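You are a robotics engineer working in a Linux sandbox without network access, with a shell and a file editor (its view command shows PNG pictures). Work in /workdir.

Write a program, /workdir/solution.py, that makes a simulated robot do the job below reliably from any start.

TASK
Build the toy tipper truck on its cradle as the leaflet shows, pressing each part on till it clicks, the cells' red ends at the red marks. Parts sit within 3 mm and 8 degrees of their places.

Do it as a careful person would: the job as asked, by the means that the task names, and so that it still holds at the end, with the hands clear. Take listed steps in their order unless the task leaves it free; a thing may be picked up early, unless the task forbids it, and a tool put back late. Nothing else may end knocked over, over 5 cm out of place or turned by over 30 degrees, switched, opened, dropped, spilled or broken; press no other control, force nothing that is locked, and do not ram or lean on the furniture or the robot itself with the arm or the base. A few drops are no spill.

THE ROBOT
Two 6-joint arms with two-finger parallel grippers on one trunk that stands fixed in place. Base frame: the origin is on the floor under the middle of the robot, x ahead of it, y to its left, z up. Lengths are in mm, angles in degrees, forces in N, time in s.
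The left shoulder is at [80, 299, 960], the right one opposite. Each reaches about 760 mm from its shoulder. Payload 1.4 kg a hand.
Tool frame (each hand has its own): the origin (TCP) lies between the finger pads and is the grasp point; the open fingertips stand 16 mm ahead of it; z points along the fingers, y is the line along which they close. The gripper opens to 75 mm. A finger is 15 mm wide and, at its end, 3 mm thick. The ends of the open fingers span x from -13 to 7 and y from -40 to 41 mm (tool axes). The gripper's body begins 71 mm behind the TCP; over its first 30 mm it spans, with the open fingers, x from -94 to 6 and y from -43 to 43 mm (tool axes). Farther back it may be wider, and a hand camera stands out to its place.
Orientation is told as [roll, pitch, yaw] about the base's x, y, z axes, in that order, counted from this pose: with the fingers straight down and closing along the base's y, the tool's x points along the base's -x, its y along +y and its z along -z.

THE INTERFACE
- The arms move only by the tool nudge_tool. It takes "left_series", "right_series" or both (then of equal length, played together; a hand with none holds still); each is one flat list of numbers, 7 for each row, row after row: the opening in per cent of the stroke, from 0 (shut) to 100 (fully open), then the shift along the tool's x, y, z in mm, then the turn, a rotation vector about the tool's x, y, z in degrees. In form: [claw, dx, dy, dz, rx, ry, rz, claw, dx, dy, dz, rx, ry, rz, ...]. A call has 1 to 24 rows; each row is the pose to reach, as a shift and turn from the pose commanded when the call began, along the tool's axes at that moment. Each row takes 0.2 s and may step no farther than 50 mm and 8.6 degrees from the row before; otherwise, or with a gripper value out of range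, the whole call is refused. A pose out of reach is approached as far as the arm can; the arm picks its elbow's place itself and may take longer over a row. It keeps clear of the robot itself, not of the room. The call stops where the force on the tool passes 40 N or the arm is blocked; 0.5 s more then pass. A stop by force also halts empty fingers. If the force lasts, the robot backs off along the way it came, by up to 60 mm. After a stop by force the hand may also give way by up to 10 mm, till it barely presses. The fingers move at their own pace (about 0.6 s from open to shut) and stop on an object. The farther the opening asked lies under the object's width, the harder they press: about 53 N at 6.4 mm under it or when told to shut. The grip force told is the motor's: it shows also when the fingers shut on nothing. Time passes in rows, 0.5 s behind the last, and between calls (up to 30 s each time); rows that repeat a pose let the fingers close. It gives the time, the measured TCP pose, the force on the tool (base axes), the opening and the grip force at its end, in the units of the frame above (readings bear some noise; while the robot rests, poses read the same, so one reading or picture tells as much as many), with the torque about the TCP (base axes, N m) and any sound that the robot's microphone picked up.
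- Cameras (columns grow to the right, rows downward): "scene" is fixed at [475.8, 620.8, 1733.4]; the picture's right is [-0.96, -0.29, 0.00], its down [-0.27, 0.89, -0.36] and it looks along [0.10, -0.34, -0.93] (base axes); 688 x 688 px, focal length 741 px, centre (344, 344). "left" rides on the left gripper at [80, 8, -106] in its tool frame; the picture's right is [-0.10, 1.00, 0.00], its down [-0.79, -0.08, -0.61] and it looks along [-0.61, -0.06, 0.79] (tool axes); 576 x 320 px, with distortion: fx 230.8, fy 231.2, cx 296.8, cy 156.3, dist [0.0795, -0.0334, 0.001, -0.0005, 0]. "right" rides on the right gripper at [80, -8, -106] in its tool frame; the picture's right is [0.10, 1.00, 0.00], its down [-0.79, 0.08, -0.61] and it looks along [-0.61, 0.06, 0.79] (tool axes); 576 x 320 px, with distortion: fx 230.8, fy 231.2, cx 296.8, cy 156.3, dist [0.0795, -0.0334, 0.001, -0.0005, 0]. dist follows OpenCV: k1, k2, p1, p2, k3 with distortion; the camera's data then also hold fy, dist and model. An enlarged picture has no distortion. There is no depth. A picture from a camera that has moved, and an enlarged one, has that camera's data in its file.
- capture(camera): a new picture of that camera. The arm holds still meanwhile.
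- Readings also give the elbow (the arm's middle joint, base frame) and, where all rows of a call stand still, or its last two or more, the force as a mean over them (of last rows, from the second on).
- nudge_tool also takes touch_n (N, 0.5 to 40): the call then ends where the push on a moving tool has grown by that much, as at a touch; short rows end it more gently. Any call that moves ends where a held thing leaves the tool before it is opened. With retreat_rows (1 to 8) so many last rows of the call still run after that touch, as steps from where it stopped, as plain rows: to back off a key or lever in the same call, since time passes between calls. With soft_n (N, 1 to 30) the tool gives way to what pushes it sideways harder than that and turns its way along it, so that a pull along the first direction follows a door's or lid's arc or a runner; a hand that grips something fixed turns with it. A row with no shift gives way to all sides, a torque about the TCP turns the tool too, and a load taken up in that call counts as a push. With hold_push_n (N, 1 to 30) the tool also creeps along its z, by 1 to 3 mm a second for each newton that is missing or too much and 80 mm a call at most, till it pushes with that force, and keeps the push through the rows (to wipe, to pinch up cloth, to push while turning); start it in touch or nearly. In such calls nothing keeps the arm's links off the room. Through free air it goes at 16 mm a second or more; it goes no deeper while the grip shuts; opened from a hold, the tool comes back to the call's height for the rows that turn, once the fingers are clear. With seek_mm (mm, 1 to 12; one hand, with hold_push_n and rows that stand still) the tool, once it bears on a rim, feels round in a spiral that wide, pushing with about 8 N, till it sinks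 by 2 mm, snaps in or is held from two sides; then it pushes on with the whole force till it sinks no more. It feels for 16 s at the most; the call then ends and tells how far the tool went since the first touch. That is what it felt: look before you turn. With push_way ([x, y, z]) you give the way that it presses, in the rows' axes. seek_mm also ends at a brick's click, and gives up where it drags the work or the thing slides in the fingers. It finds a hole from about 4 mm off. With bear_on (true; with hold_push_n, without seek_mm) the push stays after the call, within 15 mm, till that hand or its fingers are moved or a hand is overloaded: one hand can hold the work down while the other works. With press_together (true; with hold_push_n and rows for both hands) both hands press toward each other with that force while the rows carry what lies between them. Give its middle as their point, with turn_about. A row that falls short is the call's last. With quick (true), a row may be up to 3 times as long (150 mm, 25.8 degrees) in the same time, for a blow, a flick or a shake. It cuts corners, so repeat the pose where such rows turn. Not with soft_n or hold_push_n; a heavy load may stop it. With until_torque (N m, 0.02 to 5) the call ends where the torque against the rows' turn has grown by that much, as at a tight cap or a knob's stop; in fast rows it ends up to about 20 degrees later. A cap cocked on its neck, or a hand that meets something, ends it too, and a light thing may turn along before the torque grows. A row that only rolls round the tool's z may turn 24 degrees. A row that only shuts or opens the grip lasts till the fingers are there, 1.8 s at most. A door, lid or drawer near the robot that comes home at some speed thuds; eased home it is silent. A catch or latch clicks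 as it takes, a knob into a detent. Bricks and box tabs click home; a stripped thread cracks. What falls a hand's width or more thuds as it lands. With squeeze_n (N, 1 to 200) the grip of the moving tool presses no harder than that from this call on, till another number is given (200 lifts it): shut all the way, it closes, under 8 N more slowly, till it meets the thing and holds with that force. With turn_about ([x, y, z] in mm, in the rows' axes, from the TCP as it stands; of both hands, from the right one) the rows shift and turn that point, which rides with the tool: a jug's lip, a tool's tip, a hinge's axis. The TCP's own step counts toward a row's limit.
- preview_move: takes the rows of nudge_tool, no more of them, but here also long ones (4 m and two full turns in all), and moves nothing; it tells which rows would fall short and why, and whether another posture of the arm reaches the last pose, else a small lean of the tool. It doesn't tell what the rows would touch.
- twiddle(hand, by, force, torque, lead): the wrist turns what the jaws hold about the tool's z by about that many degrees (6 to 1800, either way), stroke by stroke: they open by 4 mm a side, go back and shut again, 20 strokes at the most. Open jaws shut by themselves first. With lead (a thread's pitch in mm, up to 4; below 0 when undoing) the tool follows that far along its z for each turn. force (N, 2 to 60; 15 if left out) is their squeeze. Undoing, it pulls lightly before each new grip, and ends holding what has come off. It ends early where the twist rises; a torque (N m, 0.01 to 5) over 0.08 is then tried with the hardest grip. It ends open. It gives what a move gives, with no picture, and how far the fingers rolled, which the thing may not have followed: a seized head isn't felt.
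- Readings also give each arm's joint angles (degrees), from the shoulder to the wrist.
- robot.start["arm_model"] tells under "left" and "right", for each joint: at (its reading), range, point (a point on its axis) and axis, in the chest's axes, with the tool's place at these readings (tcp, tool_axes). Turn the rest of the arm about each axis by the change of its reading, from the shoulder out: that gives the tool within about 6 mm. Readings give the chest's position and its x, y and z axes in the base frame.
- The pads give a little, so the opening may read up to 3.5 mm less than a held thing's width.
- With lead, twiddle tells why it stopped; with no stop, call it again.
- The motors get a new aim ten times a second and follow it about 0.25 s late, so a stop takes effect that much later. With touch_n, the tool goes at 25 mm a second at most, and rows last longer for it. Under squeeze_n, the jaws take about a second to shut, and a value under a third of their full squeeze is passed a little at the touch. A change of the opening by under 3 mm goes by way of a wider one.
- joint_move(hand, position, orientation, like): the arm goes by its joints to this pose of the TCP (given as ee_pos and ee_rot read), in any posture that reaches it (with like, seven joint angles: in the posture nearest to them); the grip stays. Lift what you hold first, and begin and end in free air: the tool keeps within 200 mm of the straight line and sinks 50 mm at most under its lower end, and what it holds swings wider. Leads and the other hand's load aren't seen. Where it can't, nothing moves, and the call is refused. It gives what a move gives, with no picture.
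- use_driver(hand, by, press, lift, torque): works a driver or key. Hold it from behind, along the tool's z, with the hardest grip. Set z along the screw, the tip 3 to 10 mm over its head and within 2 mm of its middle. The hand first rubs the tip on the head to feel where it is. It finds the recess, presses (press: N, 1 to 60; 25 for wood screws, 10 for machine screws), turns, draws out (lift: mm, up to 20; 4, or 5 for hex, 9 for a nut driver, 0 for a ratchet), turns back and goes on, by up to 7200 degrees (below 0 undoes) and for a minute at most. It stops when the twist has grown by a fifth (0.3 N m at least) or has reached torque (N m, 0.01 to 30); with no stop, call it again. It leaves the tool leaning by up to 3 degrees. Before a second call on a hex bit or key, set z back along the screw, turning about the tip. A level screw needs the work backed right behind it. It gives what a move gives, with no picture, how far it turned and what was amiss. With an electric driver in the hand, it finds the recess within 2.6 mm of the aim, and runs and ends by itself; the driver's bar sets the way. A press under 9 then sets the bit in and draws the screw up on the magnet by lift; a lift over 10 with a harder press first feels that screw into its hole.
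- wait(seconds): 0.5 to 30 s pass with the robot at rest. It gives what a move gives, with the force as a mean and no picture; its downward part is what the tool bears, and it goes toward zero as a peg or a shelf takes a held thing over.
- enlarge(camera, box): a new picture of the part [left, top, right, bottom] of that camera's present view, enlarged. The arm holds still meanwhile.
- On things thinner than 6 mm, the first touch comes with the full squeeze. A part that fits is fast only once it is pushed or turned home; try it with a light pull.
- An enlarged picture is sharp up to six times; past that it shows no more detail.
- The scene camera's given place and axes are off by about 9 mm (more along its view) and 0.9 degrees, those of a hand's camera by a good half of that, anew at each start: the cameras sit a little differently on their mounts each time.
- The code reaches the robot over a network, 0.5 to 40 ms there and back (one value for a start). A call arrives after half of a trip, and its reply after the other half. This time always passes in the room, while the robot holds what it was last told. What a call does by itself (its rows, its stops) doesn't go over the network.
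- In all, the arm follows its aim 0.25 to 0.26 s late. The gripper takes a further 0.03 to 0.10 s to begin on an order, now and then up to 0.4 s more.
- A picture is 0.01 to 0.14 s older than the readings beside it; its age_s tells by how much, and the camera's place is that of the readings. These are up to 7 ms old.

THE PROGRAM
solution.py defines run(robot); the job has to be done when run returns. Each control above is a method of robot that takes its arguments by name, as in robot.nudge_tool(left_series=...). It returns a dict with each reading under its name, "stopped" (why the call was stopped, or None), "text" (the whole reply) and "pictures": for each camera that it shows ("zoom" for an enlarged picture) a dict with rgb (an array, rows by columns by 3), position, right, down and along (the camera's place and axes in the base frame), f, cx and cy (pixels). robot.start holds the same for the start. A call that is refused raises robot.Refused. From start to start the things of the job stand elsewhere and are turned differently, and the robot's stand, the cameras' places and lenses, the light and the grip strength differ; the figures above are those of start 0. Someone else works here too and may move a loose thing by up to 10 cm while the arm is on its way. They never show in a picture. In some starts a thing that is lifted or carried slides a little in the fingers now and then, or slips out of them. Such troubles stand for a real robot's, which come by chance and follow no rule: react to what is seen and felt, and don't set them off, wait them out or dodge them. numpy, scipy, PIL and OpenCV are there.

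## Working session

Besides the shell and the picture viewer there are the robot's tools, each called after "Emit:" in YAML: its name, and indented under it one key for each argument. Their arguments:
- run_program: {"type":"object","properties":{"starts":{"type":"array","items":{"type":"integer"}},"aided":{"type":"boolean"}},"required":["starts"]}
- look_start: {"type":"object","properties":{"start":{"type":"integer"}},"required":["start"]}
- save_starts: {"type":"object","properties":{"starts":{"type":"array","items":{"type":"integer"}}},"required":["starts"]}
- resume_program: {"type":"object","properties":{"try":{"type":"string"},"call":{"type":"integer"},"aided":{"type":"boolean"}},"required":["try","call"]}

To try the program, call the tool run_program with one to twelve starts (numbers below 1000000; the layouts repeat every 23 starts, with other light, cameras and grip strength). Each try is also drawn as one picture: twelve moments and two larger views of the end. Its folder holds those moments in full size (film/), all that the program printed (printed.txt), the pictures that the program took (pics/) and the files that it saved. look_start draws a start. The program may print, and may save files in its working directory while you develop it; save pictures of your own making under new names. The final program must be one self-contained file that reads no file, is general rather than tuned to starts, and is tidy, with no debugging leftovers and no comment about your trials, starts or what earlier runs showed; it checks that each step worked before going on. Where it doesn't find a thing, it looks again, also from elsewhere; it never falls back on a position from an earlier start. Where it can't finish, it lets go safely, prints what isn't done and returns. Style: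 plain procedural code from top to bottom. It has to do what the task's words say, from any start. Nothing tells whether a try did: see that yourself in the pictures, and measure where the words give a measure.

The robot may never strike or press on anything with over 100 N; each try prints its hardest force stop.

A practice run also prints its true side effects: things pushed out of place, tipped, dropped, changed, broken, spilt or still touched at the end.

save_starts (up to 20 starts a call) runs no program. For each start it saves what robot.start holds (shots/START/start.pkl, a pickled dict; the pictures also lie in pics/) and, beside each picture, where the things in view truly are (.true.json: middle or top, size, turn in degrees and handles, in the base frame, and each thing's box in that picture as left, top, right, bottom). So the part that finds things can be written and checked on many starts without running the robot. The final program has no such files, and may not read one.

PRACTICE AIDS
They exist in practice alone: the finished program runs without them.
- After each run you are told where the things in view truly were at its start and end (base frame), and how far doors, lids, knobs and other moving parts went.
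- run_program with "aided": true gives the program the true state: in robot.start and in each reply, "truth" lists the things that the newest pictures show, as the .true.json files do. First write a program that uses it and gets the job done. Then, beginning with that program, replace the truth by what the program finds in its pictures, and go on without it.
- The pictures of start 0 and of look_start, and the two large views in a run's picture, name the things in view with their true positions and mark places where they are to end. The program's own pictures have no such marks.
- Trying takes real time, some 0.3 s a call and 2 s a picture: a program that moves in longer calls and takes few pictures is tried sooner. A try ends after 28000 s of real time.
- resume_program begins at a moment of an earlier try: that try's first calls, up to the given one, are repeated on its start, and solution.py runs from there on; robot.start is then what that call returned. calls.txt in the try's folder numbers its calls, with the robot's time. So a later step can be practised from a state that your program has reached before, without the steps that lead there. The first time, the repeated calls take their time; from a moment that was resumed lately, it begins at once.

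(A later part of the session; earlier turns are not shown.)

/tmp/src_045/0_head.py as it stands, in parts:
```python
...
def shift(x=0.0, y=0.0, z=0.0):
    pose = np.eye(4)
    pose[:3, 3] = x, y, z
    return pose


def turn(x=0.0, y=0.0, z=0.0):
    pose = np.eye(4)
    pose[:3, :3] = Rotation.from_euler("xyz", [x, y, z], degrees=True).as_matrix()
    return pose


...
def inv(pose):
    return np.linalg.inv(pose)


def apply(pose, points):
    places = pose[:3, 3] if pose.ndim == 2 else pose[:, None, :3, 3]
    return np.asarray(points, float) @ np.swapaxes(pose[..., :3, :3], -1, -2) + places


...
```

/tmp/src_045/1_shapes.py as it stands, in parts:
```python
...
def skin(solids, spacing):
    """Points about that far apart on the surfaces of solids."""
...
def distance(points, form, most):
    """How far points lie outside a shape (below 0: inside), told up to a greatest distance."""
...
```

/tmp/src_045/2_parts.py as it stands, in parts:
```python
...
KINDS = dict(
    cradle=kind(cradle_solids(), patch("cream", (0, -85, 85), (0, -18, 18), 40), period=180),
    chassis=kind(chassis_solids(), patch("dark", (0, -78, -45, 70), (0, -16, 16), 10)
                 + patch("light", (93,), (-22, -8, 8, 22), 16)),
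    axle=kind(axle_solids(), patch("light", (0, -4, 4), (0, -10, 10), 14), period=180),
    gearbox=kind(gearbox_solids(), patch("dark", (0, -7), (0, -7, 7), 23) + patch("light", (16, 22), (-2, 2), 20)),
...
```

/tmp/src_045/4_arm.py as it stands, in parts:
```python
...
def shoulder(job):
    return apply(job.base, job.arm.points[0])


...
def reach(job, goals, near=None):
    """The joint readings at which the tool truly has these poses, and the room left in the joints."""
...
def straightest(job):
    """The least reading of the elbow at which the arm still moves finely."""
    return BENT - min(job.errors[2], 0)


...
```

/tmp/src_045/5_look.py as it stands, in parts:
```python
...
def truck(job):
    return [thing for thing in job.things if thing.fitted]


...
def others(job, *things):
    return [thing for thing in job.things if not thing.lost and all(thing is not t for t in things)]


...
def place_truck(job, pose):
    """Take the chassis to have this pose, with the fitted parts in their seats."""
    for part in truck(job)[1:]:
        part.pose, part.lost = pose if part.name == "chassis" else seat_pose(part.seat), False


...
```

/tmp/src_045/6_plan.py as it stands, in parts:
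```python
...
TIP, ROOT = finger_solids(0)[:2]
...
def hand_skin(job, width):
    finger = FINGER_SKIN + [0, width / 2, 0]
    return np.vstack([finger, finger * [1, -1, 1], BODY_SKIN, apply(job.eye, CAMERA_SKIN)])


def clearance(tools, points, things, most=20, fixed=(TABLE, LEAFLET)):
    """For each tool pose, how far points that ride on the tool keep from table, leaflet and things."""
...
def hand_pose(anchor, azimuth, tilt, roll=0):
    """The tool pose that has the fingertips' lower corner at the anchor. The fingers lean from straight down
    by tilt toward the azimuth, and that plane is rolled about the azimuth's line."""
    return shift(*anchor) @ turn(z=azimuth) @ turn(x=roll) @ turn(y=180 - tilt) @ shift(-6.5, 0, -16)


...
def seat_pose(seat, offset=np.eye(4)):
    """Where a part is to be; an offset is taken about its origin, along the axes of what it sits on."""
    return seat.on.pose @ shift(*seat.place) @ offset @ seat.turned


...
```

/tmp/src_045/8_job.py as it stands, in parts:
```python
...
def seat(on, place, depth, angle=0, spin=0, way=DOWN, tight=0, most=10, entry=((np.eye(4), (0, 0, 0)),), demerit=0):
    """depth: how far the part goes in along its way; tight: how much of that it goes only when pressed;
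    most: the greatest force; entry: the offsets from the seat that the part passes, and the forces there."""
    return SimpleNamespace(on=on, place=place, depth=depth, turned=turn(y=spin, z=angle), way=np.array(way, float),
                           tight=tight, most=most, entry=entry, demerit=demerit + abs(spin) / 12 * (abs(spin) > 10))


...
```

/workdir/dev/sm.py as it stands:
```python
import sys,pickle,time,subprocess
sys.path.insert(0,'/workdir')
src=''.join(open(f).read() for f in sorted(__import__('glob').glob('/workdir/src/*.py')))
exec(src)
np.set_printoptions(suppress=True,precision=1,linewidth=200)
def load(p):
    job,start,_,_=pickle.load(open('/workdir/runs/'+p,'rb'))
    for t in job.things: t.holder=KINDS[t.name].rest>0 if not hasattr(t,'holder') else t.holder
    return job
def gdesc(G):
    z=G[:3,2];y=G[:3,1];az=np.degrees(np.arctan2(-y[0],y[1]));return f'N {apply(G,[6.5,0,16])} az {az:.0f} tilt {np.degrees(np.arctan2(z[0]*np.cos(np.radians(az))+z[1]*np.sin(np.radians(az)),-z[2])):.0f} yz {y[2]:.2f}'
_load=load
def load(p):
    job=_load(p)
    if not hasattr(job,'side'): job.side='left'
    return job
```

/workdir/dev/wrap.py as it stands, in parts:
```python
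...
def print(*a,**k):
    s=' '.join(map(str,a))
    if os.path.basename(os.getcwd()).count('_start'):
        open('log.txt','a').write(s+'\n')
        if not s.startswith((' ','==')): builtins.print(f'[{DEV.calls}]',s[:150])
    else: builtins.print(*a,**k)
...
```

View /workdir/v/a.png

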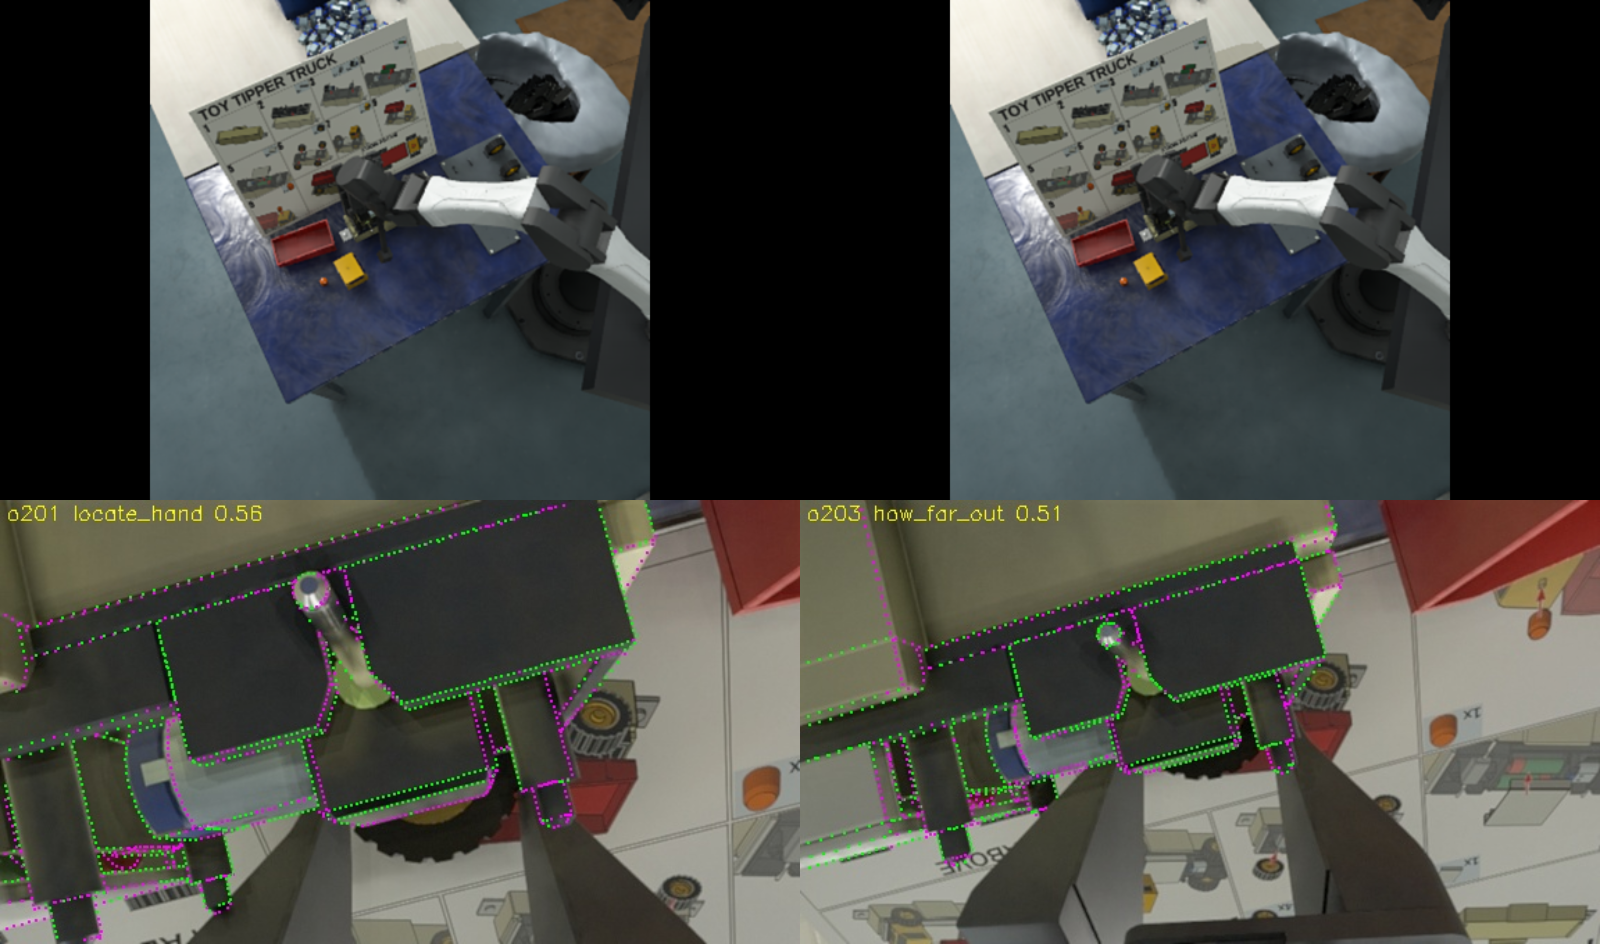

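```bash
cd /workdir; cat > /tmp/u1.py <<'EOF'
exec(open('/workdir/dev/sm.py').read())
for r in sys.argv[1:]:
    job=load(r);print(r,'errors',job.errors[:6],job.errors[6:12],job.errors[12:],'shoulder',shoulder(job),'straightest',straightest(job))
    t=job.held or [t for t in job.things if t.name=='wheel' and not t.fitted][0]
    ch=[p for p in truck(job) if p.name=='chassis'][0]
    for spin in (0,-10,-20,-30):
      s=seat(ch,(-62,37,10),10,180,spin,(0,-1,0),tight=8,most=10)
      for back in (-3,-7.5):
        for tilt in (30,36,40,44,48,52):
            g=turn(z=-90)@hand_pose((-back,0,-5),0,tilt)
            tl=np.array([shift(0,d,0)@seat_pose(s)@g for d in (0,15,27)])
            q,room=reach(job,tl)
            cl=[clearance(tl[k:k+1],hand_skin(job,47),[o for o in others(job,t)],20)[0] for k in range(3)]
            print(spin,back,tilt,'elbow',q[:,2].round(),'room',room.round(),'clear',np.round(cl,1),'q',q[1])
EOF
python3 /tmp/u1.py 045_start119/ck_wheel1_778.pkl; sed -n '/^def finger_solids/,/^def carriage/p;/^def carriage_solids/,/^$/p' src/2_parts.py src/1_shapes.py; grep -n "chassis" -A14 src/2_parts.py | head -60
```

```text
045_start119/ck_wheel1_778.pkl errors [-0.7  4.9 -7.5 -3.9  0.5  2.1] [ 16.1 -28.6  -1.3   0.1   0.4  -0.1] [-0.5 -3.4  1.9  0.1  0.4  0.2] shoulder [ 303.6 -472.8  185.1] straightest 39.49687413906528
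0 -3 30 elbow [118. 122.  87.] room [-99. -99. -99.] clear [ 4.3 14.6 13.4] q [  7.5  32.3 122.1 336.8  70.7 -34.6]
0 -3 36 elbow [ 25.  85. 148.] room [-99. -99. -99.] clear [ 2.3 10.6 14.7] q [  5.8 120.8  85.5 186.6  66.6 -31.2]
0 -3 40 elbow [25. 25. 25.] room [-99. -99. -99.] clear [ 1.3  7.6 15.6] q [  6.   82.6  25.5  67.8  65.4 -33.1]
0 -3 44 elbow [25. 25. 25.] room [-99. -99. -99.] clear [ 0.2  4.6 13.2] q [  5.2  76.7  25.5  52.   62.8 -32.6]
0 -3 48 elbow [25. 25. 30.] room [-99. -99. -99.] clear [-0.7  1.5  9.7] q [  4.5  87.6  25.5  48.7  60.4 -30.6]
0 -3 52 elbow [46. 29. 25.] room [ 17.  -0. -99.] clear [-1.5 -1.1  5.8] q [  3.8  78.4  29.4  34.3  57.8 -29.7]
0 -7.5 30 elbow [120.  83.  88.] room [-99. -99. -99.] clear [ 6.6 18.2  9.5] q [  7.8  47.   82.9 376.3  71.  -34.6]
0 -7.5 36 elbow [ 25. 115. 148.] room [-99. -99. -99.] clear [ 3.5 13.8 10.8] q [  5.9 106.3 115.5 196.6  66.1 -31.3]
0 -7.5 40 elbow [25. 25. 25.] room [-99. -99. -99.] clear [ 1.7 10.8 11.7] q [  6.2  83.9  25.5  70.8  65.6 -32.8]
0 -7.5 44 elbow [25. 25. 25.] room [-99. -99. -99.] clear [ 1.5  7.8 12.6] q [  5.5  78.3  25.5  54.   63.  -32.3]
0 -7.5 48 elbow [25. 25. 25.] room [-99. -99. -99.] clear [ 1.1  4.5 12.7] q [  4.8  90.7  25.5  50.4  60.7 -30.2]
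0 -7.5 52 elbow [43. 25. 25.] room [ 13. -99. -99.] clear [0.2 1.1 8.7] q [  4.1  82.2  25.5  37.9  58.1 -29.3]
-10 -3 30 elbow [ 25.  25. 146.] room [-99. -99. -99.] clear [-0.5 10.1 11.2] q [  9.8 150.9  25.5 203.5  79.6 -36.1]
-10 -3 36 elbow [25. 25. 25.] room [-99. -99. -99.] clear [-0.7  6.4 12.5] q [  8.8  77.5  25.5  57.7  75.6 -36.8]
-10 -3 40 elbow [25. 25. 25.] room [-99. -99. -99.] clear [-1.   4.1 11.5] q [  8.1  77.2  25.5  48.4  72.8 -36.5]
-10 -3 44 elbow [44. 25. 25.] room [ 14. -99. -99.] clear [-1.   0.7  8.1] q [  7.3  80.2  25.5  41.9  70.  -36. ]
-10 -3 48 elbow [55. 45. 30.] room [25. 15.  0.] clear [-0.6 -1.3  4.9] q [  6.5  70.4  44.5  26.5  67.2 -35.3]
-10 -3 52 elbow [62. 55. 47.] room [33. 25. 17.] clear [-1.  -2.   1.3] q [  5.7  66.6  54.7  16.7  64.5 -34.4]
-10 -7.5 30 elbow [ 25. 103. 149.] room [-99. -99. -99.] clear [ 2.8 13.5  7.3] q [  9.9 110.9 103.4 202.6  79.4 -35.8]
-10 -7.5 36 elbow [25. 25. 25.] room [-99. -99. -99.] clear [-0.7  9.1  8.6] q [  9.1  78.8  25.5  60.   75.7 -36.5]
-10 -7.5 40 elbow [25. 29. 25.] room [-99. -99. -99.] clear [-1.3  6.2  9.5] q [  8.3  73.1  29.   47.   72.9 -36.5]
-10 -7.5 44 elbow [40. 25. 27.] room [ 10. -99. -99.] clear [-2.6  3.5 10.3] q [  7.6  82.1  25.5  43.9  70.2 -35.7]
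-10 -7.5 48 elbow [52. 40. 25.] room [ 23.  11. -99.] clear [-1.4  0.3  7.5] q [  6.8  72.5  40.4  28.5  67.4 -35.1]
-10 -7.5 52 elbow [60. 52. 43.] room [31. 22. 13.] clear [-2.2 -0.8  3.9] q [  6.   68.   51.9  18.   64.7 -34.2]
-20 -3 30 elbow [25. 25. 25.] room [-99. -99. -99.] clear [-1.3  5.3  8.9] q [ 12.3  76.   25.5  54.9  87.7 -39.3]
-20 -3 36 elbow [41. 25. 25.] room [ 12. -99. -99.] clear [-2.7  0.7  9.1] q [ 11.1  81.3  25.5  45.7  83.4 -40. ]
-20 -3 40 elbow [54. 42. 25.] room [ 24.  12. -99.] clear [-2.4 -0.8  5.3] q [ 10.3  70.9  41.7  30.3  80.3 -40.2]
-20 -3 44 elbow [62. 53. 44.] room [32. 24. 15.] clear [-1.7 -1.5  1.7] q [  9.5  66.2  53.3  20.4  77.3 -40.2]
-20 -3 48 elbow [68. 61. 54.] room [39. 32. 25.] clear [-1.3 -2.8 -1. ] q [  8.6  63.4  61.2  12.2  74.1 -40. ]
-20 -3 52 elbow [74. 67. 62.] room [44. 38. 32.] clear [-1.6 -3.1 -1.8] q [  7.7  61.6  67.3   4.8  71.  -39.6]
-20 -7.5 30 elbow [25. 25. 25.] room [-99. -99. -99.] clear [-0.2  8.9  5. ] q [ 12.5  77.8  25.5  57.4  87.8 -39.2]
-20 -7.5 36 elbow [36. 25. 25.] room [  6. -99. -99.] clear [-1.9  3.9  6.3] q [ 11.4  83.2  25.5  47.7  83.5 -39.8]
-20 -7.5 40 elbow [51. 36. 25.] room [ 21.   7. -99.] clear [-2.9  1.3  7.2] q [ 10.6  73.5  36.5  33.   80.5 -40. ]
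-20 -7.5 44 elbow [60. 50. 40.] room [30. 21. 10.] clear [-3.1 -1.   4.3] q [  9.7  67.7  50.3  21.9  77.4 -40. ]
-20 -7.5 48 elbow [66. 59. 51.] room [37. 29. 22.] clear [-2.2 -1.3  0.7] q [  8.9  64.5  58.8  13.4  74.3 -39.8]
-20 -7.5 52 elbow [72. 65. 59.] room [42. 36. 30.] clear [-2.9 -2.3 -1.1] q [  8.   62.6  65.2   5.8  71.2 -39.4]
-30 -3 30 elbow [44. 25. 25.] room [ 14. -99. -99.] clear [-2.2 -0.4  2.8] q [ 14.7  81.3  25.5  43.4  95.9 -42.9]
-30 -3 36 elbow [60. 50. 39.] room [31. 21. 10.] clear [-2.7 -1.2 -1.1] q [ 13.4  67.7  50.4  22.8  91.1 -44. ]
-30 -3 40 elbow [67. 60. 52.] room [38. 30. 22.] clear [-3.1 -1.7 -1. ] q [ 12.6  64.   59.5  14.3  87.7 -44.6]
-30 -3 44 elbow [73. 66. 60.] room [44. 37. 31.] clear [-2.4 -2.9 -2.6] q [ 11.6  61.6  66.4   7.   84.3 -45. ]
-30 -3 48 elbow [78. 72. 66.] room [48. 42. 37.] clear [-4.8 -5.5 -5.8] q [ 10.7  60.   71.8   0.3  80.8 -45.2]
-30 -3 52 elbow [82. 76. 71.] room [52. 47. 42.] clear [-6.6 -4.4 -2.9] q [  9.7  59.1  76.3  -6.1  77.3 -45.3]
-30 -7.5 30 elbow [39. 25. 25.] room [  9. -99. -99.] clear [-1.1  2.   2.9] q [ 14.9  83.2  25.5  45.5  96.  -42.8]
-30 -7.5 36 elbow [57. 47. 32.] room [28. 17.  3.] clear [-1.9 -1.1 -1.1] q [ 13.7  69.4  46.8  24.6  91.3 -43.9]
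-30 -7.5 40 elbow [65. 57. 49.] room [36. 27. 19.] clear [-3.5 -1.7 -0.3] q [ 12.8  65.3  56.9  15.7  87.9 -44.5]
-30 -7.5 44 elbow [71. 64. 58.] room [42. 35. 28.] clear [-3.2 -1.8 -1.4] q [ 11.9  62.7  64.2   8.1  84.5 -44.9]
-30 -7.5 48 elbow [76. 70. 64.] room [47. 40. 35.] clear [-4.5 -2.8 -3.5] q [ 11.   61.   69.9   1.2  81.  -45.1]
-30 -7.5 52 elbow [80. 74. 69.] room [51. 45. 40.] clear [-3.4 -5.5 -5.7] q [ 10.   59.9  74.5  -5.2  77.5 -45.1]
def finger_solids(width):
    tip = [(6.5, -0.1, 16), (6.5, 2.9, 16), (-6.5, -0.1, 14.5), (-6.5, 2.4, 14.5)]
    knee = [(6.9, 0.8, -11.3), (6.9, 7.45, -11.3), (-29.1, 0.8, -11.3), (-29.1, 3.8, -11.3)]
    root = [(7, 3.15, -49.2), (7, 23.25, -49.2), (-62.3, 3.15, -49.2), (-62.3, 6.2, -49.2)]
    return mirrored(*(np.array(ring) + [0, width / 2, 0] for ring in (tip + knee, knee + root)))


def carriage_solids(width):
def carriage_solids(width):
    return mirrored(box(-65, 7.5, width / 2 + 2, width / 2 + 27, -70, -49))

22:def chassis_solids():
23-    def wall(x0, x1, notch0, notch1):
24-        return prism(1, 24, 27, [(x0, 3), (x0, 18 - 4 * notch0), (x0 + 2.5 * notch0, 18),
25-                                 (x1 - 2.5 * notch1, 18), (x1, 18 - 4 * notch1), (x1, 3)])
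26-
27-    def post(x, y, top):
28-        return [round_bar(2, (x, y), (3, 3.65), (top, 3.65)),
29-                round_bar(2, (x, y), (top, 2.2), (top + 4.8, 2.2), (top + 6, 1))]
30-
31-    def guide(x0, x1, y):
32-        return prism(0, x0, x1, [(y, 3), (y, 8), (y + 2, 11), (y + 2.5, 11), (y + 2.5, 3)])
33-
34-    solids = [box(-90, 90, -26.8, 26.8, 0, 3), box(90, 96.1, -29, 29, 7, 16, 1)]
35-    solids += mirrored(box(87, 90, -24, 24, 3, 18), by=(-1, 1, 1))
36-    solids += mirrored(wall(-90, -64, 0, 1), wall(-60, -44, 1, 0), wall(42, 58, 0, 1), wall(62, 90, 1, 0),
--
129:    chassis=kind(chassis_solids(), patch("dark", (0, -78, -45, 70), (0, -16, 16), 10)
130-                 + patch("light", (93,), (-22, -8, 8, 22), 16)),
131-    axle=kind(axle_solids(), patch("light", (0, -4, 4), (0, -10, 10), 14), period=180),
132-    gearbox=kind(gearbox_solids(), patch("dark", (0, -7), (0, -7, 7), 23) + patch("light", (16, 22), (-2, 2), 20)),
133-    cell=kind(cell_solids(), patch("green", (0, -10, -18), (0,), 4) + patch("red", (17, 20), (0,), 4), rest=12.5),
134-    cover=kind(cover_solids(), patch("white", (0, -23, 23), (0, -21, 21), 20), period=180),
135-    wheel=kind(wheel_solids(), patch("black", (0,), (0, -3, 3), 21) + patch("black", (-14, 14), (-3, 3), 16)
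136-               + patch("yellow", (-6, 6), (-8, 8), -3, 3), rest=27.5),
137-    cab=kind(cab_solids(), patch("yellow", (0, -18, 10), (0, -20, 20), 50) + patch("dark", (20,), (-12, 0, 12), 38)
138-             + patch("yellow", (-24,), (-12, 0, 12), 38)),
139-    bed=kind(bed_solids(), patch("red", (0, -50, 50), (0, -20, 20), 22)),
140-    beacon=kind(beacon_solids(), patch("orange", (0, -4, 4), (0, -4, 4), 12), period=1),
141-    holder=kind([box(-48, 48, -32, 32, 0, 5.5)], []),
142-)
143:PARTS = ["chassis", "axle", "gearbox"] + 2 * ["cell"] + ["cover"] + 4 * ["wheel"] + ["cab", "bed", "beacon"]
144-
145-# How things may come to lie when they fall, as turns about x and y, and the axes that the round ones have.
146-UPRIGHT = (0, 0)
147-LIES = dict(axle=[(0, 90)], gearbox=[(0, -90), (0, 180)], cover=[(0, 90), (90, 0), (0, 180)],
148-            wheel=[(90, 0), (-90, 0)], cab=[(0, -90), (0, 99), (90, 0), (-90, 0), (0, 180)],
149-            bed=[(0, 90), (90, 0), (-90, 0), (0, 171)], beacon=[(0, 90), (0, 180)])
150-AXES = dict(cell=0, wheel=1, beacon=2)
151-
152-# Where they can be held however they lie: the axis that the fingers close along, the width and the place.
153:HANDLES = dict(chassis=[(1, 54, (0, 0, 8))], axle=[(1, 30, (0, 0, 7))], cell=[(1, 14, (0, 0, 0))],
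154-               gearbox=[(1, 26, (-1, 0, 8)), (1, 26, (-1, 0, 15))],
155-               wheel=[(0, 44, (0, y, 0)) for y in (0, -5, 5, -9, 9)] + [(1, 16, (0, 0, 12))],
156-               cover=[(1, 54, (0, 0, 11)), (0, 58, (0, 0, 17))], cab=[(1, 52, (-2, 0, 28)), (0, 47, (0, 0, 18))],
157-               bed=[(1, 58, (20, 0, 20)), (0, 3, (59.5, 0, 36))], beacon=[(1, 16, (0, 0, 7))])
158-
159-# Ranges of hue, saturation and value, in pictures that are balanced to give the cradle its own colour.
160-CRADLE_COLOUR = np.array([220, 215, 160])
161-COLOURS = dict(cream=(25, 95, 0.1, 0.6, 0.4, 1), yellow=(32, 62, 0.45, 1, 0.25, 1), orange=(8, 38, 0.5, 1, 0.35, 1),
162-               red=(-25, 14, 0.4, 1, 0.2, 1), green=(95, 175, 0.25, 1, 0.12, 1), white=(-60, 300, 0, 0.25, 0.55, 1),
163-               light=(-60, 300, 0, 0.26, 0.48, 1), dark=(-60, 300, 0, 0.15, 0, 0.45), black=(-60, 300, 0, 0.2, 0, 0.28))
164-
165-
166-def lying(name, lie):
167-    """The pose of a thing that lies in this way on the table, with its middle over the origin."""
```

```bash
cd /workdir; for s in 76 78 80 85 86 88 91 92 94 96; do echo -n "$s: "; sed -n '/CK wheel1 /,/CK wheel2/p' runs/045_start$s/log.txt | grep "choose_grip\|offer" | tail -2 | sed -e 's/.*: N/N/' -e 's/lie None//' -e 's/aside \[[^]]*\]//' | tr -d '\n' | tr -s ' ' | cut -c1-200; echo; done
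```

```text
76: N [ 0. -5.5 -5. ] az -90 tilt 46 offer[405] 17 calls miss [ 0.9 1.3 0.5 0.3 0.3 -0.1] q [ 4.5 65.7 51.2 22.7 61.5 -30. ] 58s

78: N [ 0. -5.5 -5. ] az -90 tilt 46 offer[446] 18 calls miss [-0. 0.7 0.8 0.1 0.1 0. ] q [ 4.9 63.1 57.7 15.1 61.8 -25.4] 60s

80: N [ 0. -5.5 -5. ] az -90 tilt 46 offer[465] 24 calls miss [0.3 0.2 1.7 0.2 0.1 0.1] q [ 5.7 63.1 55.8 18.5 64.4 -27. ] 88s

85: N [ 0. -5.5 -5. ] az -90 tilt 46 offer[390] 30 calls miss [-0.7 0.7 1.1 0.4 0.3 -0.2] q [ 5.3 64.6 53.1 21. 63.4 -29.8] 111s

86: N [ 0. -5.5 -5. ] az -90 tilt 46 offer[395] 27 calls miss [-0.8 0.1 1.3 -0. -0.1 0.3] q [ 4.2 65.5 52.8 19.8 58.9 -31.8] 89s

88: N [ 0. -5.5 -5. ] az -90 tilt 48 offer[407] 12 calls miss [ 0.8 -1.5 0.2 -0.3 -0.5 -0. ] q [ 5.5 68.4 47.9 23.4 63.5 -31.2] 45s

91: N [ 0. -5.5 -5. ] az -90 tilt 48 offer[411] 11 calls miss [-1.1 -1. 0.2 0. -0.1 -0.1] q [ 5.3 70.3 43.1 28.2 63.3 -26.2] 41s

92: N [ 0. -5.5 -5. ] az -90 tilt 48 offer[400] 26 calls miss [ 0. 1.1 0.9 0.1 -0. -0.1] q [ 5.4 66.2 51.3 21.5 63.3 -28.7] 96s

94: N [ 0. -5.5 -5. ] az -90 tilt 46 offer[412] 16 calls miss [ 0.5 1. -0.7 0.2 -0. 0. ] q [ 5. 67.7 46.6 26.5 62.3 -32.2] 53s

96: N [-6. 0. 8.5] az -0 tilt 36 N [ 6. -0. 8.5] az 180 tilt 36 
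```

```bash
cd /workdir; sed -n 36,44p src/2_parts.py; V=1 ./lg.sh 045_start96 "CK wheel1 " 22; ./lg.sh 045_start96 "CK wheel1_" 45 | grep -v "^ press\[" | cut -c1-150; grep "^39[0-9] " runs/045_start96/trace.txt | cut -c1-170
```

```text
    solids += mirrored(wall(-90, -64, 0, 1), wall(-60, -44, 1, 0), wall(42, 58, 0, 1), wall(62, 90, 1, 0),
                       box(-44, 42, 24, 27, 3, 11.8), box(-64, -60, 24, 27, 3, 8.2), box(58, 62, 24, 27, 3, 8.2),
                       guide(52, 57, 15.5), guide(63, 68, 15.5), guide(-74.3, -67, 13.7), guide(-57.2, -52, 13.7),
                       box(-11, 31.8, 6.9, 14.3, 3, 8.9), *post(-23, 19, 28))
    solids += post(-82, 0, 28) + post(46, 0, 18) + post(80, 0, 18)
    return solids + [solid + [10.5, 0, 0] for solid in mirrored(*bay_solids(), by=(-1, -1, 1))]


def rod_solids():
== CK wheel1 call 367 clock 512.9 real 997
  o166 <genexpr> share 0.43 n 1857 d [-0.9  0.7  0.5 -0.2 -0.3 -0.3] 0.5s
  o167 <genexpr> share 0.43 n 1857 d [-1.   0.1  1.8 -0.4 -0.1 -0.3] 0.6s
 pose_askew[371] no 
 choose_grip[372] wheel at [188.8  19.2  27.5] h 0 up [0. 0. 1.]: N [-0. -4. -5.] az 90 tilt 40 lie None 
  o168 locate share 0.45 n 239 d [0.7 2.  2.  0.5 0.  0.2] 0.5s
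 grasp[377] False width 59.5  11s
 choose_grip[377] wheel at [189.5  21.3  27.5] h -180 up [ 0. -0.  1.]: N [ 0.  -7.5 -5. ] az -90 tilt 52 lie None 
  o169 locate share 0.61 n 243 d [-2.3  0.3  1.8  0.2 -0.2  0.1] 0.3s
  o170 locate share 0.61 n 173 d [ 2.2  0.9  0.2 -0.1  0.1 -0.3] 0.3s
  o171 locate share 0.60 n 175 d [ 0.6 -0.2 -0.  -0.2 -0.1 -0.1] 0.9s
 grasp[389] True width 42.4 in hand [-1.4  0.  -0.3 -0.   0.1  0. ] q [ 27.7  42.4 111.3 -19.6  75.4 -11.5] 26s
  o172 locate share 0.65 n 213 d [-0.1 -0.3  0.2 -0.2  0.  -0. ] 0.2s
  o173 locate share 0.66 n 213 d [-0.1 -0.5  0.2 -0.1  0.1  0. ] 0.2s
  o174 locate_hand share 0.13 n 883 d [-0.1  0.  -0.1 -0.   0.1 -0. ] 0.5s
  o175 locate_hand share 0.13 n 883 d [ 0.   0.1 -0.2 -0.1  0.1 -0.1] 0.5s
wheel: the truck doesn't show as it should
  o176 locate_hand share 0.12 n 855 d [-2.7  0.   3.2  0.2 -0.1  0.4] 0.6s
  o177 locate_hand share 0.14 n 816 d [-0.6  3.8 12.8  0.8  0.8  0.6] 0.6s
wheel: the truck doesn't show as it should
  o178 locate_hand share 0.13 n 845 d [ 4.8  3.8 -4.2 -0.1 -0.2 -0.4] 0.8s
  o179 locate_hand share 0.16 n 735 d [  3.3 -11.3 -28.2  -2.9  -2.5   1.2] 0.4s
wheel: the truck doesn't show as it should
== CK wheel1_419 call 419 clock 586.7 real 1138
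 pose_askew[424] no 
 choose_grip[425] wheel at [190.   22.3  27.5] h 180 up [-0. -0.  1.]: N [ 0.  -7.5 -5. ] az -90 tilt 52 lie None 
 grasp[436] True width 42.5 in hand [ 0.3  0.   0.7 -0.   0.4  0. ] q [ 27.3  42.  111.9 -20.   74.7 -11.5] 18s
 offer[448] 10 calls aside [0. 0. 0.] miss [ 0.5  3.  -0.2 -0.1 -0.1 -0.5] q [  4.6  75.1  36.7  27.8  60.3 -29.1] 39s
 press_home[456] clicked False 
 how_far_out[457] 9.9 
wheel: the wheel lies badly in the fingers
 offer[496] 31 calls aside [-0.3  0.   1.3] miss [ 1.4 -1.2 -3.7 -0.4 -0.4 -0.1] q [  6.   67.   52.9  17.   64.9 -34.1] 134s
 press_home[504] clicked False 
 how_far_out[505] 11.5 
 offer[536] 29 calls aside [ 0.4  0.  -1.2] miss [-0.3  0.2 -2.7 -0.1 -0.1 -0. ] q [  5.2  72.3  41.9  25.5  61.5 -30.4] 124s
 press_home[544] clicked False 
 how_far_out[545] 8.6 
 offer[559] 12 calls aside [-0.7  0.   2.5] miss [ 0.3  1.6  0.9  0.1 -0.2 -0.2] q [  5.   72.7  40.9  26.1  61.4 -30.8] 51s
 press_home[562] clicked False 
 how_far_out[563] 7.7 
 offer[586] 21 calls aside [1.1 0.  0.3] miss [-1.4 -1.  -0.  -0.2  0.1  0. ] q [  5.4  72.5  41.8  25.6  61.  -30.6] 80s
 press_home[594] clicked False 
 how_far_out[595] 9.6 
 offer[607] 10 calls aside [-1.1  0.  -0.4] miss [ 0.1 -0.5 -0.9  0.1 -0.1  0.1] q [  5.1  75.   36.5  28.4  61.  -31.2] 37s
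 press_home[611] clicked False 
 how_far_out[612] 8.7 
wheel: the hand can't reach there
 offer[632] 18 calls aside [-1.1  0.  -0.4] miss [ 0.9 -1.5 -0.2 -0.1 -0.1  0. ] q [  5.1  76.   35.1  29.1  61.1 -31. ] 73s
 press_home[640] clicked False 
 how_far_out[641] 8.4 
wheel: the hand can't reach there
  [642] heard: pop
 go_in[654] off [ 2.7 -3.1  3.6] 
 let_go[658] opening 56 
390 follow<lift t 546.6 p [489.6, 36.4, 793.5] w 42.4 g 45.3 F [1.2, -0.8, -0.6] q [27.7, 38.3, 0.0, 110.4, -14.6, 75.3, -11.4] 
392 follow<travel t 551.2 p [692.8, 180.1, 849.6] w 42.4 g 45.5 F [1.6, -0.6, 0.3] q [4.4, 65.1, 0.0, 46.2, 24.2, 57.6, -28.4] 
393 follow<travel t 552.7 p [687.0, 179.6, 783.4] w 42.4 g 45.9 F [0.8, -0.3, -0.6] q [4.7, 78.7, 0.0, 30.5, 34.1, 58.5, -28.8] 
394 travel<approach t 553.4 p [689.3, 179.9, 785.5] w 42.4 g 44.8 F [4.0, -0.2, 1.0] q [4.6, 79.3, 0.0, 28.9, 34.6, 58.4, -28.8] 
396 follow<rise t 556.5 p [713.3, 179.4, 868.4] w 42.4 g 45.8 F [3.4, -0.7, 0.0] q [4.4, 63.6, 0.0, 49.2, 15.0, 58.0, -28.8] 
397 recover<mount t 557.3 p [708.9, 178.9, 862.9] w 42.4 g 46.1 F [-0.4, 0.4, -0.2] q [4.5, 63.1, 0.0, 50.9, 14.7, 58.1, -28.8] 
398 follow<travel t 559.3 p [684.5, 179.4, 772.5] w 42.4 g 46.2 F [0.8, 0.2, -0.1] q [4.6, 80.6, 0.0, 28.6, 35.2, 58.1, -28.9] 
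399 travel<approach t 560.0 p [690.8, 178.0, 783.2] w 42.4 g 45.5 F [1.7, 0.2, -0.9] q [4.7, 79.5, 0.0, 29.2, 33.6, 58.1, -28.9] 
```

```bash
cd /workdir; cat > /tmp/u2.py <<'EOF'
exec(open('/workdir/dev/sm.py').read())
job=load(sys.argv[1]);print('errors',job.errors[:6],'shoulder',shoulder(job),'straightest',straightest(job))
t=job.held or [t for t in job.things if t.name=='wheel' and not t.fitted][0]
ch=[p for p in truck(job) if p.name=='chassis'][0];place=ch.pose
def worst(tool):
    pts=apply(tool,hand_skin(job,45));best=(99,)
    for o in truck(job):
        d=distance(apply(inv(o.pose),pts),KINDS[o.name].form,20);k=d.argmin()
        if d[k]<best[0]: best=(d[k],o.name[:3],pts[k].round().astype(int).tolist())
    return f'{best[0]:4.1f} {best[1]} {best[2]}'
for spin,back,tilt in [(-2,-5.5,46),(-4,-5.5,46),(-4,-5.5,48),(-10,-5.5,50),(-10,-5.5,46),(-10,-5.5,44),(-7,-5.5,46)]:
  for yaw in (0,4,8):
    s=seat(ch,(-62,37,10),10,180,spin,(0,-1,0),tight=8,most=10)
    g=turn(z=-90)@hand_pose((-back,0,-5),0,tilt)
    off=shift(y=-8)@turn(z=yaw)@shift(y=8)
    tl=np.array([shift(0,d,0)@seat_pose(s,off)@g for d in (0,8,15,22)])
    q,room=reach(job,tl)
    print(spin,back,tilt,'yaw',yaw,'elbow',np.where(room>-50,q[:,2]+job.errors[2],0).round(),' | '.join(worst(x) for x in tl[:3]))
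EOF
python3 /tmp/u2.py 045_start119/ck_wheel1_778.pkl; python3 /tmp/u2.py 045_start88/ck_wheel1.pkl | head -8
```

```text
errors [-0.7  4.9 -7.5 -3.9  0.5  2.1] shoulder [ 303.6 -472.8  185.1] straightest 39.49687413906528
-2 -5.5 46 yaw 0 elbow [0. 0. 0. 0.]  1.8 cha [-28, 16, 68] | -0.1 cha [-25, 19, 73] |  3.7 cha [-22, 22, 77]
-2 -5.5 46 yaw 4 elbow [22.  0.  0.  0.]  0.5 cha [-90, 27, 58] |  0.8 cha [-23, 21, 74] |  5.8 cha [-22, 26, 76]
-2 -5.5 46 yaw 8 elbow [31.  0.  0.  0.] -0.7 cha [-24, 19, 71] |  2.9 cha [-22, 23, 74] |  8.0 cha [-24, 24, 81]
-4 -5.5 46 yaw 0 elbow [20.  0.  0.  0.]  1.3 cha [-27, 16, 67] | -1.3 cha [-24, 19, 72] |  2.9 cha [-21, 22, 75]
-4 -5.5 46 yaw 4 elbow [30.  0.  0.  0.] -0.3 cha [-26, 19, 67] |  0.1 cha [-22, 21, 73] |  5.2 cha [-20, 25, 75]
-4 -5.5 46 yaw 8 elbow [36. 27.  0.  0.] -1.4 cha [-24, 19, 70] |  2.3 cha [-23, 22, 75] |  7.2 cha [-23, 24, 80]
-4 -5.5 48 yaw 0 elbow [33. 21.  0.  0.]  1.8 cha [-27, 15, 66] | -1.0 cha [-24, 18, 71] |  1.3 cha [-22, 21, 74]
-4 -5.5 48 yaw 4 elbow [38. 31. 20.  0.] -0.3 cha [-25, 17, 67] | -0.8 cha [-22, 20, 72] |  3.6 cha [-21, 23, 76]
-4 -5.5 48 yaw 8 elbow [43. 37. 30.  0.] -0.6 cha [-25, 19, 67] |  0.7 cha [-23, 21, 74] |  5.3 cha [-22, 23, 78]
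-10 -5.5 50 yaw 0 elbow [50. 46. 41. 35.] -1.1 cha [-25, 18, 67] | -2.2 cha [-24, 19, 65] | -1.1 cha [-24, 19, 71]
-10 -5.5 50 yaw 4 elbow [53. 49. 44. 39.] -1.2 cha [-24, 20, 67] | -1.3 cha [-21, 20, 65] | -0.4 cha [-21, 19, 73]
-10 -5.5 50 yaw 8 elbow [55. 51. 47. 42.] -3.3 cha [-23, 18, 63] | -0.7 cha [-24, 17, 71] |  1.2 cov [-18, 28, 68]
-10 -5.5 46 yaw 0 elbow [41. 34. 26.  0.] -0.0 cha [-25, 20, 68] | -1.4 cha [-24, 18, 70] |  0.8 cha [-23, 22, 73]
-10 -5.5 46 yaw 4 elbow [44. 38. 31. 19.] -2.2 cha [-24, 18, 65] | -0.8 cha [-22, 20, 71] |  2.6 cov [-20, 28, 69]
-10 -5.5 46 yaw 8 elbow [46. 40. 35. 26.] -2.4 cha [-22, 19, 66] |  0.2 cha [-24, 20, 74] |  4.2 cha [-22, 21, 78]
-10 -5.5 44 yaw 0 elbow [34. 24.  0.  0.] -0.7 cha [-25, 17, 64] | -1.6 cha [-23, 18, 72] |  2.5 cha [-23, 23, 74]
-10 -5.5 44 yaw 4 elbow [38. 30.  0.  0.] -2.5 cha [-24, 18, 65] |  0.2 cha [-22, 21, 72] |  4.0 cov [-20, 29, 70]
-10 -5.5 44 yaw 8 elbow [40. 33. 23.  0.] -1.4 cha [-22, 20, 67] |  1.5 cha [-25, 21, 74] |  6.0 cov [-18, 31, 71]
-7 -5.5 46 yaw 0 elbow [33. 22.  0.  0.]  0.6 cha [-26, 16, 65] | -1.9 cha [-23, 19, 70] |  1.9 cha [-22, 21, 75]
-7 -5.5 46 yaw 4 elbow [38. 30.  0.  0.] -1.5 cha [-24, 17, 66] | -0.9 cha [-23, 20, 73] |  4.0 cha [-23, 22, 78]
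-7 -5.5 46 yaw 8 elbow [41. 35. 27.  0.] -1.5 cha [-24, 20, 66] |  1.3 cha [-22, 20, 75] |  5.8 cov [-20, 31, 71]
errors [-0.7  0.9 -0.2 -2.8 -0.8  1.6] shoulder [ 298.1 -471.3  163.9] straightest 32.198815117485395
-2 -5.5 46 yaw 0 elbow [49. 44. 39. 33.]  1.8 cha [-28, 17, 69] | -0.1 cha [-25, 20, 73] |  3.8 cha [-22, 23, 77]
-2 -5.5 46 yaw 4 elbow [52. 48. 44. 39.]  0.5 cha [-90, 28, 59] |  0.8 cha [-23, 21, 74] |  5.9 cha [-22, 27, 76]
-2 -5.5 46 yaw 8 elbow [55. 51. 47. 43.] -0.7 cha [-24, 19, 71] |  2.9 cha [-22, 24, 74] |  8.0 cha [-24, 25, 81]
-4 -5.5 46 yaw 0 elbow [52. 48. 43. 38.]  1.3 cha [-27, 17, 67] | -1.3 cha [-24, 20, 72] |  3.0 cha [-21, 23, 75]
-4 -5.5 46 yaw 4 elbow [55. 51. 47. 42.] -0.3 cha [-26, 19, 67] |  0.1 cha [-22, 21, 73] |  5.2 cha [-20, 26, 75]
-4 -5.5 46 yaw 8 elbow [57. 53. 50. 45.] -1.4 cha [-24, 20, 70] |  2.3 cha [-23, 23, 75] |  7.2 cha [-23, 25, 80]
-4 -5.5 48 yaw 0 elbow [56. 52. 48. 44.]  1.8 cha [-27, 16, 66] | -1.0 cha [-24, 19, 71] |  1.3 cha [-22, 22, 74]
```

```bash
cd /workdir; cat > /tmp/u3.py <<'EOF'
exec(open('/workdir/dev/sm.py').read())
job=load(sys.argv[1])
ch=[p for p in truck(job) if p.name=='chassis'][0];place_truck(job,shift(z=40))
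f=skin([TIP,np.maximum(ROOT,[4,-99,-99])],1.2)+[0,21.3,0];P=np.vstack([f,f*[1,-1,1]])
P=P[(P[:,0]>0)]
res=[]
D=(14,11,8,6,4,2,0)
for yaws in ((0,0,0),(4,4,2),(8,4,0),(8,4,2),(6,6,3),(8,8,3)):
  res=[]
  Y=np.interp(D,(0,8,14),yaws[::-1])
  for spin,back,h,tilt in product((2,0,-2,-4,-6,-8),(-3,-5.5,-7.5),(-5,-4,-3),range(44,59,2)):
    c=np.tan(np.radians(90-tilt));contact=min(7,-back-h*c)-max(-7,-back+h/c)
    if contact<5: continue
    s=seat(ch,(-62,37,10),10,180,spin,(0,-1,0),tight=8,most=10)
    g=turn(z=-90)@hand_pose((-back,0,h),0,tilt)
    tl=np.array([shift(0,d,0)@seat_pose(s,shift(y=-8,z=.4)@turn(z=y)@shift(y=8))@g for d,y in zip(D,Y)])
    q,room=reach(job,tl[[0,2,6]],np.array([5,72,42,26,61,-30.]))
    e=np.where(room>-50,q[:,2]+job.errors[2],0)
    if e.min()<30: continue
    cl=clearance(tl,P,truck(job),6,[])
    res.append((round(cl.min(),1),spin,back,h,tilt,round(contact,1),e.round().tolist(),cl.round(1).tolist()))
  res.sort(reverse=True);print('yaws',yaws)
  for r in res[:4]: print('  ',*r)
  for r in [r for r in res if r[3]==-5][:2]: print('  *',*r)
EOF
time python3 /tmp/u3.py 045_start119/ck_wheel1_778.pkl
```

```text
yaws (0, 0, 0)
   0.4 0 -5.5 -3 54 5.6 [31.0, 36.0, 42.0] [1.1, 1.4, 2.5, 2.5, 2.6, 1.4, 0.4]
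   0.3 -2 -3 -3 52 6.2 [31.0, 36.0, 42.0] [0.3, 1.4, 1.9, 2.4, 2.4, 1.2, 0.4]
   0.1 -2 -5.5 -3 58 6.3 [46.0, 50.0, 54.0] [0.2, 0.1, 1.4, 2.4, 1.7, 0.7, 0.1]
   -0.1 0 -5.5 -3 56 5.9 [38.0, 42.0, 47.0] [0.4, 1.7, 1.9, 2.5, 1.8, 0.7, -0.1]
  * -0.7 0 -7.5 -5 56 6.9 [36.0, 41.0, 46.0] [-0.5, 0.7, 0.7, 1.6, 1.2, 0.4, -0.7]
  * -0.7 -2 -5.5 -5 54 8.4 [36.0, 41.0, 46.0] [-0.7, 0.3, 0.7, 1.7, 1.6, 0.5, -0.4]
yaws (4, 4, 2)
   0.4 0 -5.5 -3 52 5.3 [31.0, 37.0, 40.0] [2.7, 1.1, 0.7, 1.2, 2.5, 1.5, 0.4]
   -0.0 0 -5.5 -4 52 6.6 [31.0, 37.0, 40.0] [1.8, 0.4, 0.0, 1.2, 1.8, 0.7, -0.0]
   -0.0 -2 -3 -3 50 6.1 [30.0, 36.0, 39.0] [1.7, 0.2, -0.0, 1.3, 1.8, 1.3, 0.1]
   -0.1 0 -5.5 -3 54 5.6 [39.0, 43.0, 45.0] [1.1, -0.1, 0.3, 1.6, 1.8, 0.8, -0.0]
  * -0.8 0 -5.5 -5 52 7.9 [31.0, 37.0, 40.0] [1.1, -0.4, -0.1, 1.2, 0.9, 0.1, -0.8]
  * -0.9 2 -7.5 -5 54 6.4 [33.0, 38.0, 40.0] [1.6, 0.3, 0.2, 1.4, 0.5, -0.2, -0.9]
yaws (8, 4, 0)
   0.7 0 -5.5 -3 52 5.3 [38.0, 37.0, 36.0] [4.2, 1.6, 0.7, 1.5, 2.7, 1.9, 1.0]
   0.3 2 -5.5 -3 52 5.3 [34.0, 32.0, 30.0] [5.3, 2.7, 2.0, 2.3, 2.0, 1.1, 0.3]
   0.1 0 -3 -3 50 6.1 [33.0, 31.0, 30.0] [4.3, 1.7, 1.1, 2.3, 2.0, 1.0, 0.1]
   0.1 0 -5.5 -3 54 5.6 [44.0, 43.0, 42.0] [2.5, 0.1, 0.3, 1.8, 2.1, 1.2, 0.4]
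  * -0.3 0 -5.5 -5 52 7.9 [38.0, 37.0, 36.0] [2.7, 0.1, -0.1, 1.3, 1.2, 0.3, -0.3]
  * -0.4 0 -7.5 -5 52 5.9 [36.0, 35.0, 34.0] [3.8, 1.5, -0.4, 0.6, 1.6, 1.5, 0.6]
yaws (8, 4, 2)
   0.4 0 -5.5 -3 52 5.3 [38.0, 37.0, 40.0] [4.2, 1.6, 0.7, 1.2, 2.5, 1.5, 0.4]
   0.2 2 -5.5 -3 52 5.3 [34.0, 32.0, 35.0] [5.3, 2.7, 2.0, 2.1, 1.8, 0.8, 0.2]
   0.1 -2 -5.5 -3 50 5.1 [34.0, 34.0, 37.0] [4.9, 2.4, 0.1, 0.1, 1.4, 2.0, 1.7]
   0.0 0 -3 -3 50 6.1 [33.0, 31.0, 35.0] [4.3, 1.7, 1.1, 2.0, 1.8, 0.7, 0.0]
  * -0.3 2 -7.5 -5 52 5.9 [32.0, 30.0, 33.0] [4.8, 2.2, 0.9, 1.1, 1.4, 0.3, -0.3]
  * -0.4 0 -7.5 -5 52 5.9 [36.0, 35.0, 38.0] [3.8, 1.5, -0.4, 0.3, 1.4, 1.1, 0.3]
yaws (6, 6, 3)
   0.2 0 -5.5 -3 52 5.3 [35.0, 40.0, 41.0] [3.6, 1.6, 0.3, 0.3, 1.7, 1.2, 0.2]
   -0.1 2 -5.5 -3 52 5.3 [30.0, 36.0, 37.0] [4.3, 2.7, 1.7, 1.6, 1.5, 0.4, -0.1]
   -0.3 -2 -5.5 -3 50 5.1 [31.0, 37.0, 39.0] [4.2, 2.4, 0.4, -0.3, 0.6, 1.8, 1.4]
   -0.4 0 -5.5 -4 52 6.6 [35.0, 40.0, 41.0] [2.9, 0.9, -0.4, 0.2, 1.4, 0.4, -0.1]
  * -0.6 0 -7.5 -5 52 5.9 [33.0, 38.0, 40.0] [3.1, 1.5, -0.5, -0.6, 0.8, 0.7, -0.1]
  * -0.9 -2 -5.5 -5 50 7.5 [31.0, 37.0, 39.0] [2.6, 1.0, -0.9, -0.9, 0.6, 0.8, 0.3]
yaws (8, 8, 3)
   -0.0 0 -5.5 -3 52 5.3 [38.0, 42.0, 41.0] [4.2, 2.5, 0.7, -0.0, 1.1, 1.2, 0.2]
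   -0.1 2 -5.5 -3 52 5.3 [34.0, 39.0, 37.0] [5.3, 3.3, 1.8, 1.4, 1.1, 0.3, -0.1]
   -0.3 -2 -5.5 -3 50 5.1 [34.0, 39.0, 39.0] [4.9, 3.1, 1.3, -0.3, 0.0, 1.7, 1.4]
   -0.4 2 -7.5 -5 52 5.9 [32.0, 38.0, 36.0] [4.8, 3.2, 1.2, 0.4, 0.9, 0.1, -0.4]
  * -0.4 2 -7.5 -5 52 5.9 [32.0, 38.0, 36.0] [4.8, 3.2, 1.2, 0.4, 0.9, 0.1, -0.4]
  * -0.9 0 -5.5 -5 52 7.9 [38.0, 43.0, 41.0] [2.7, 1.1, -0.9, -0.7, 0.5, -0.3, -0.9]
real	0m41.236s
user	0m40.389s
sys	0m0.885s
```

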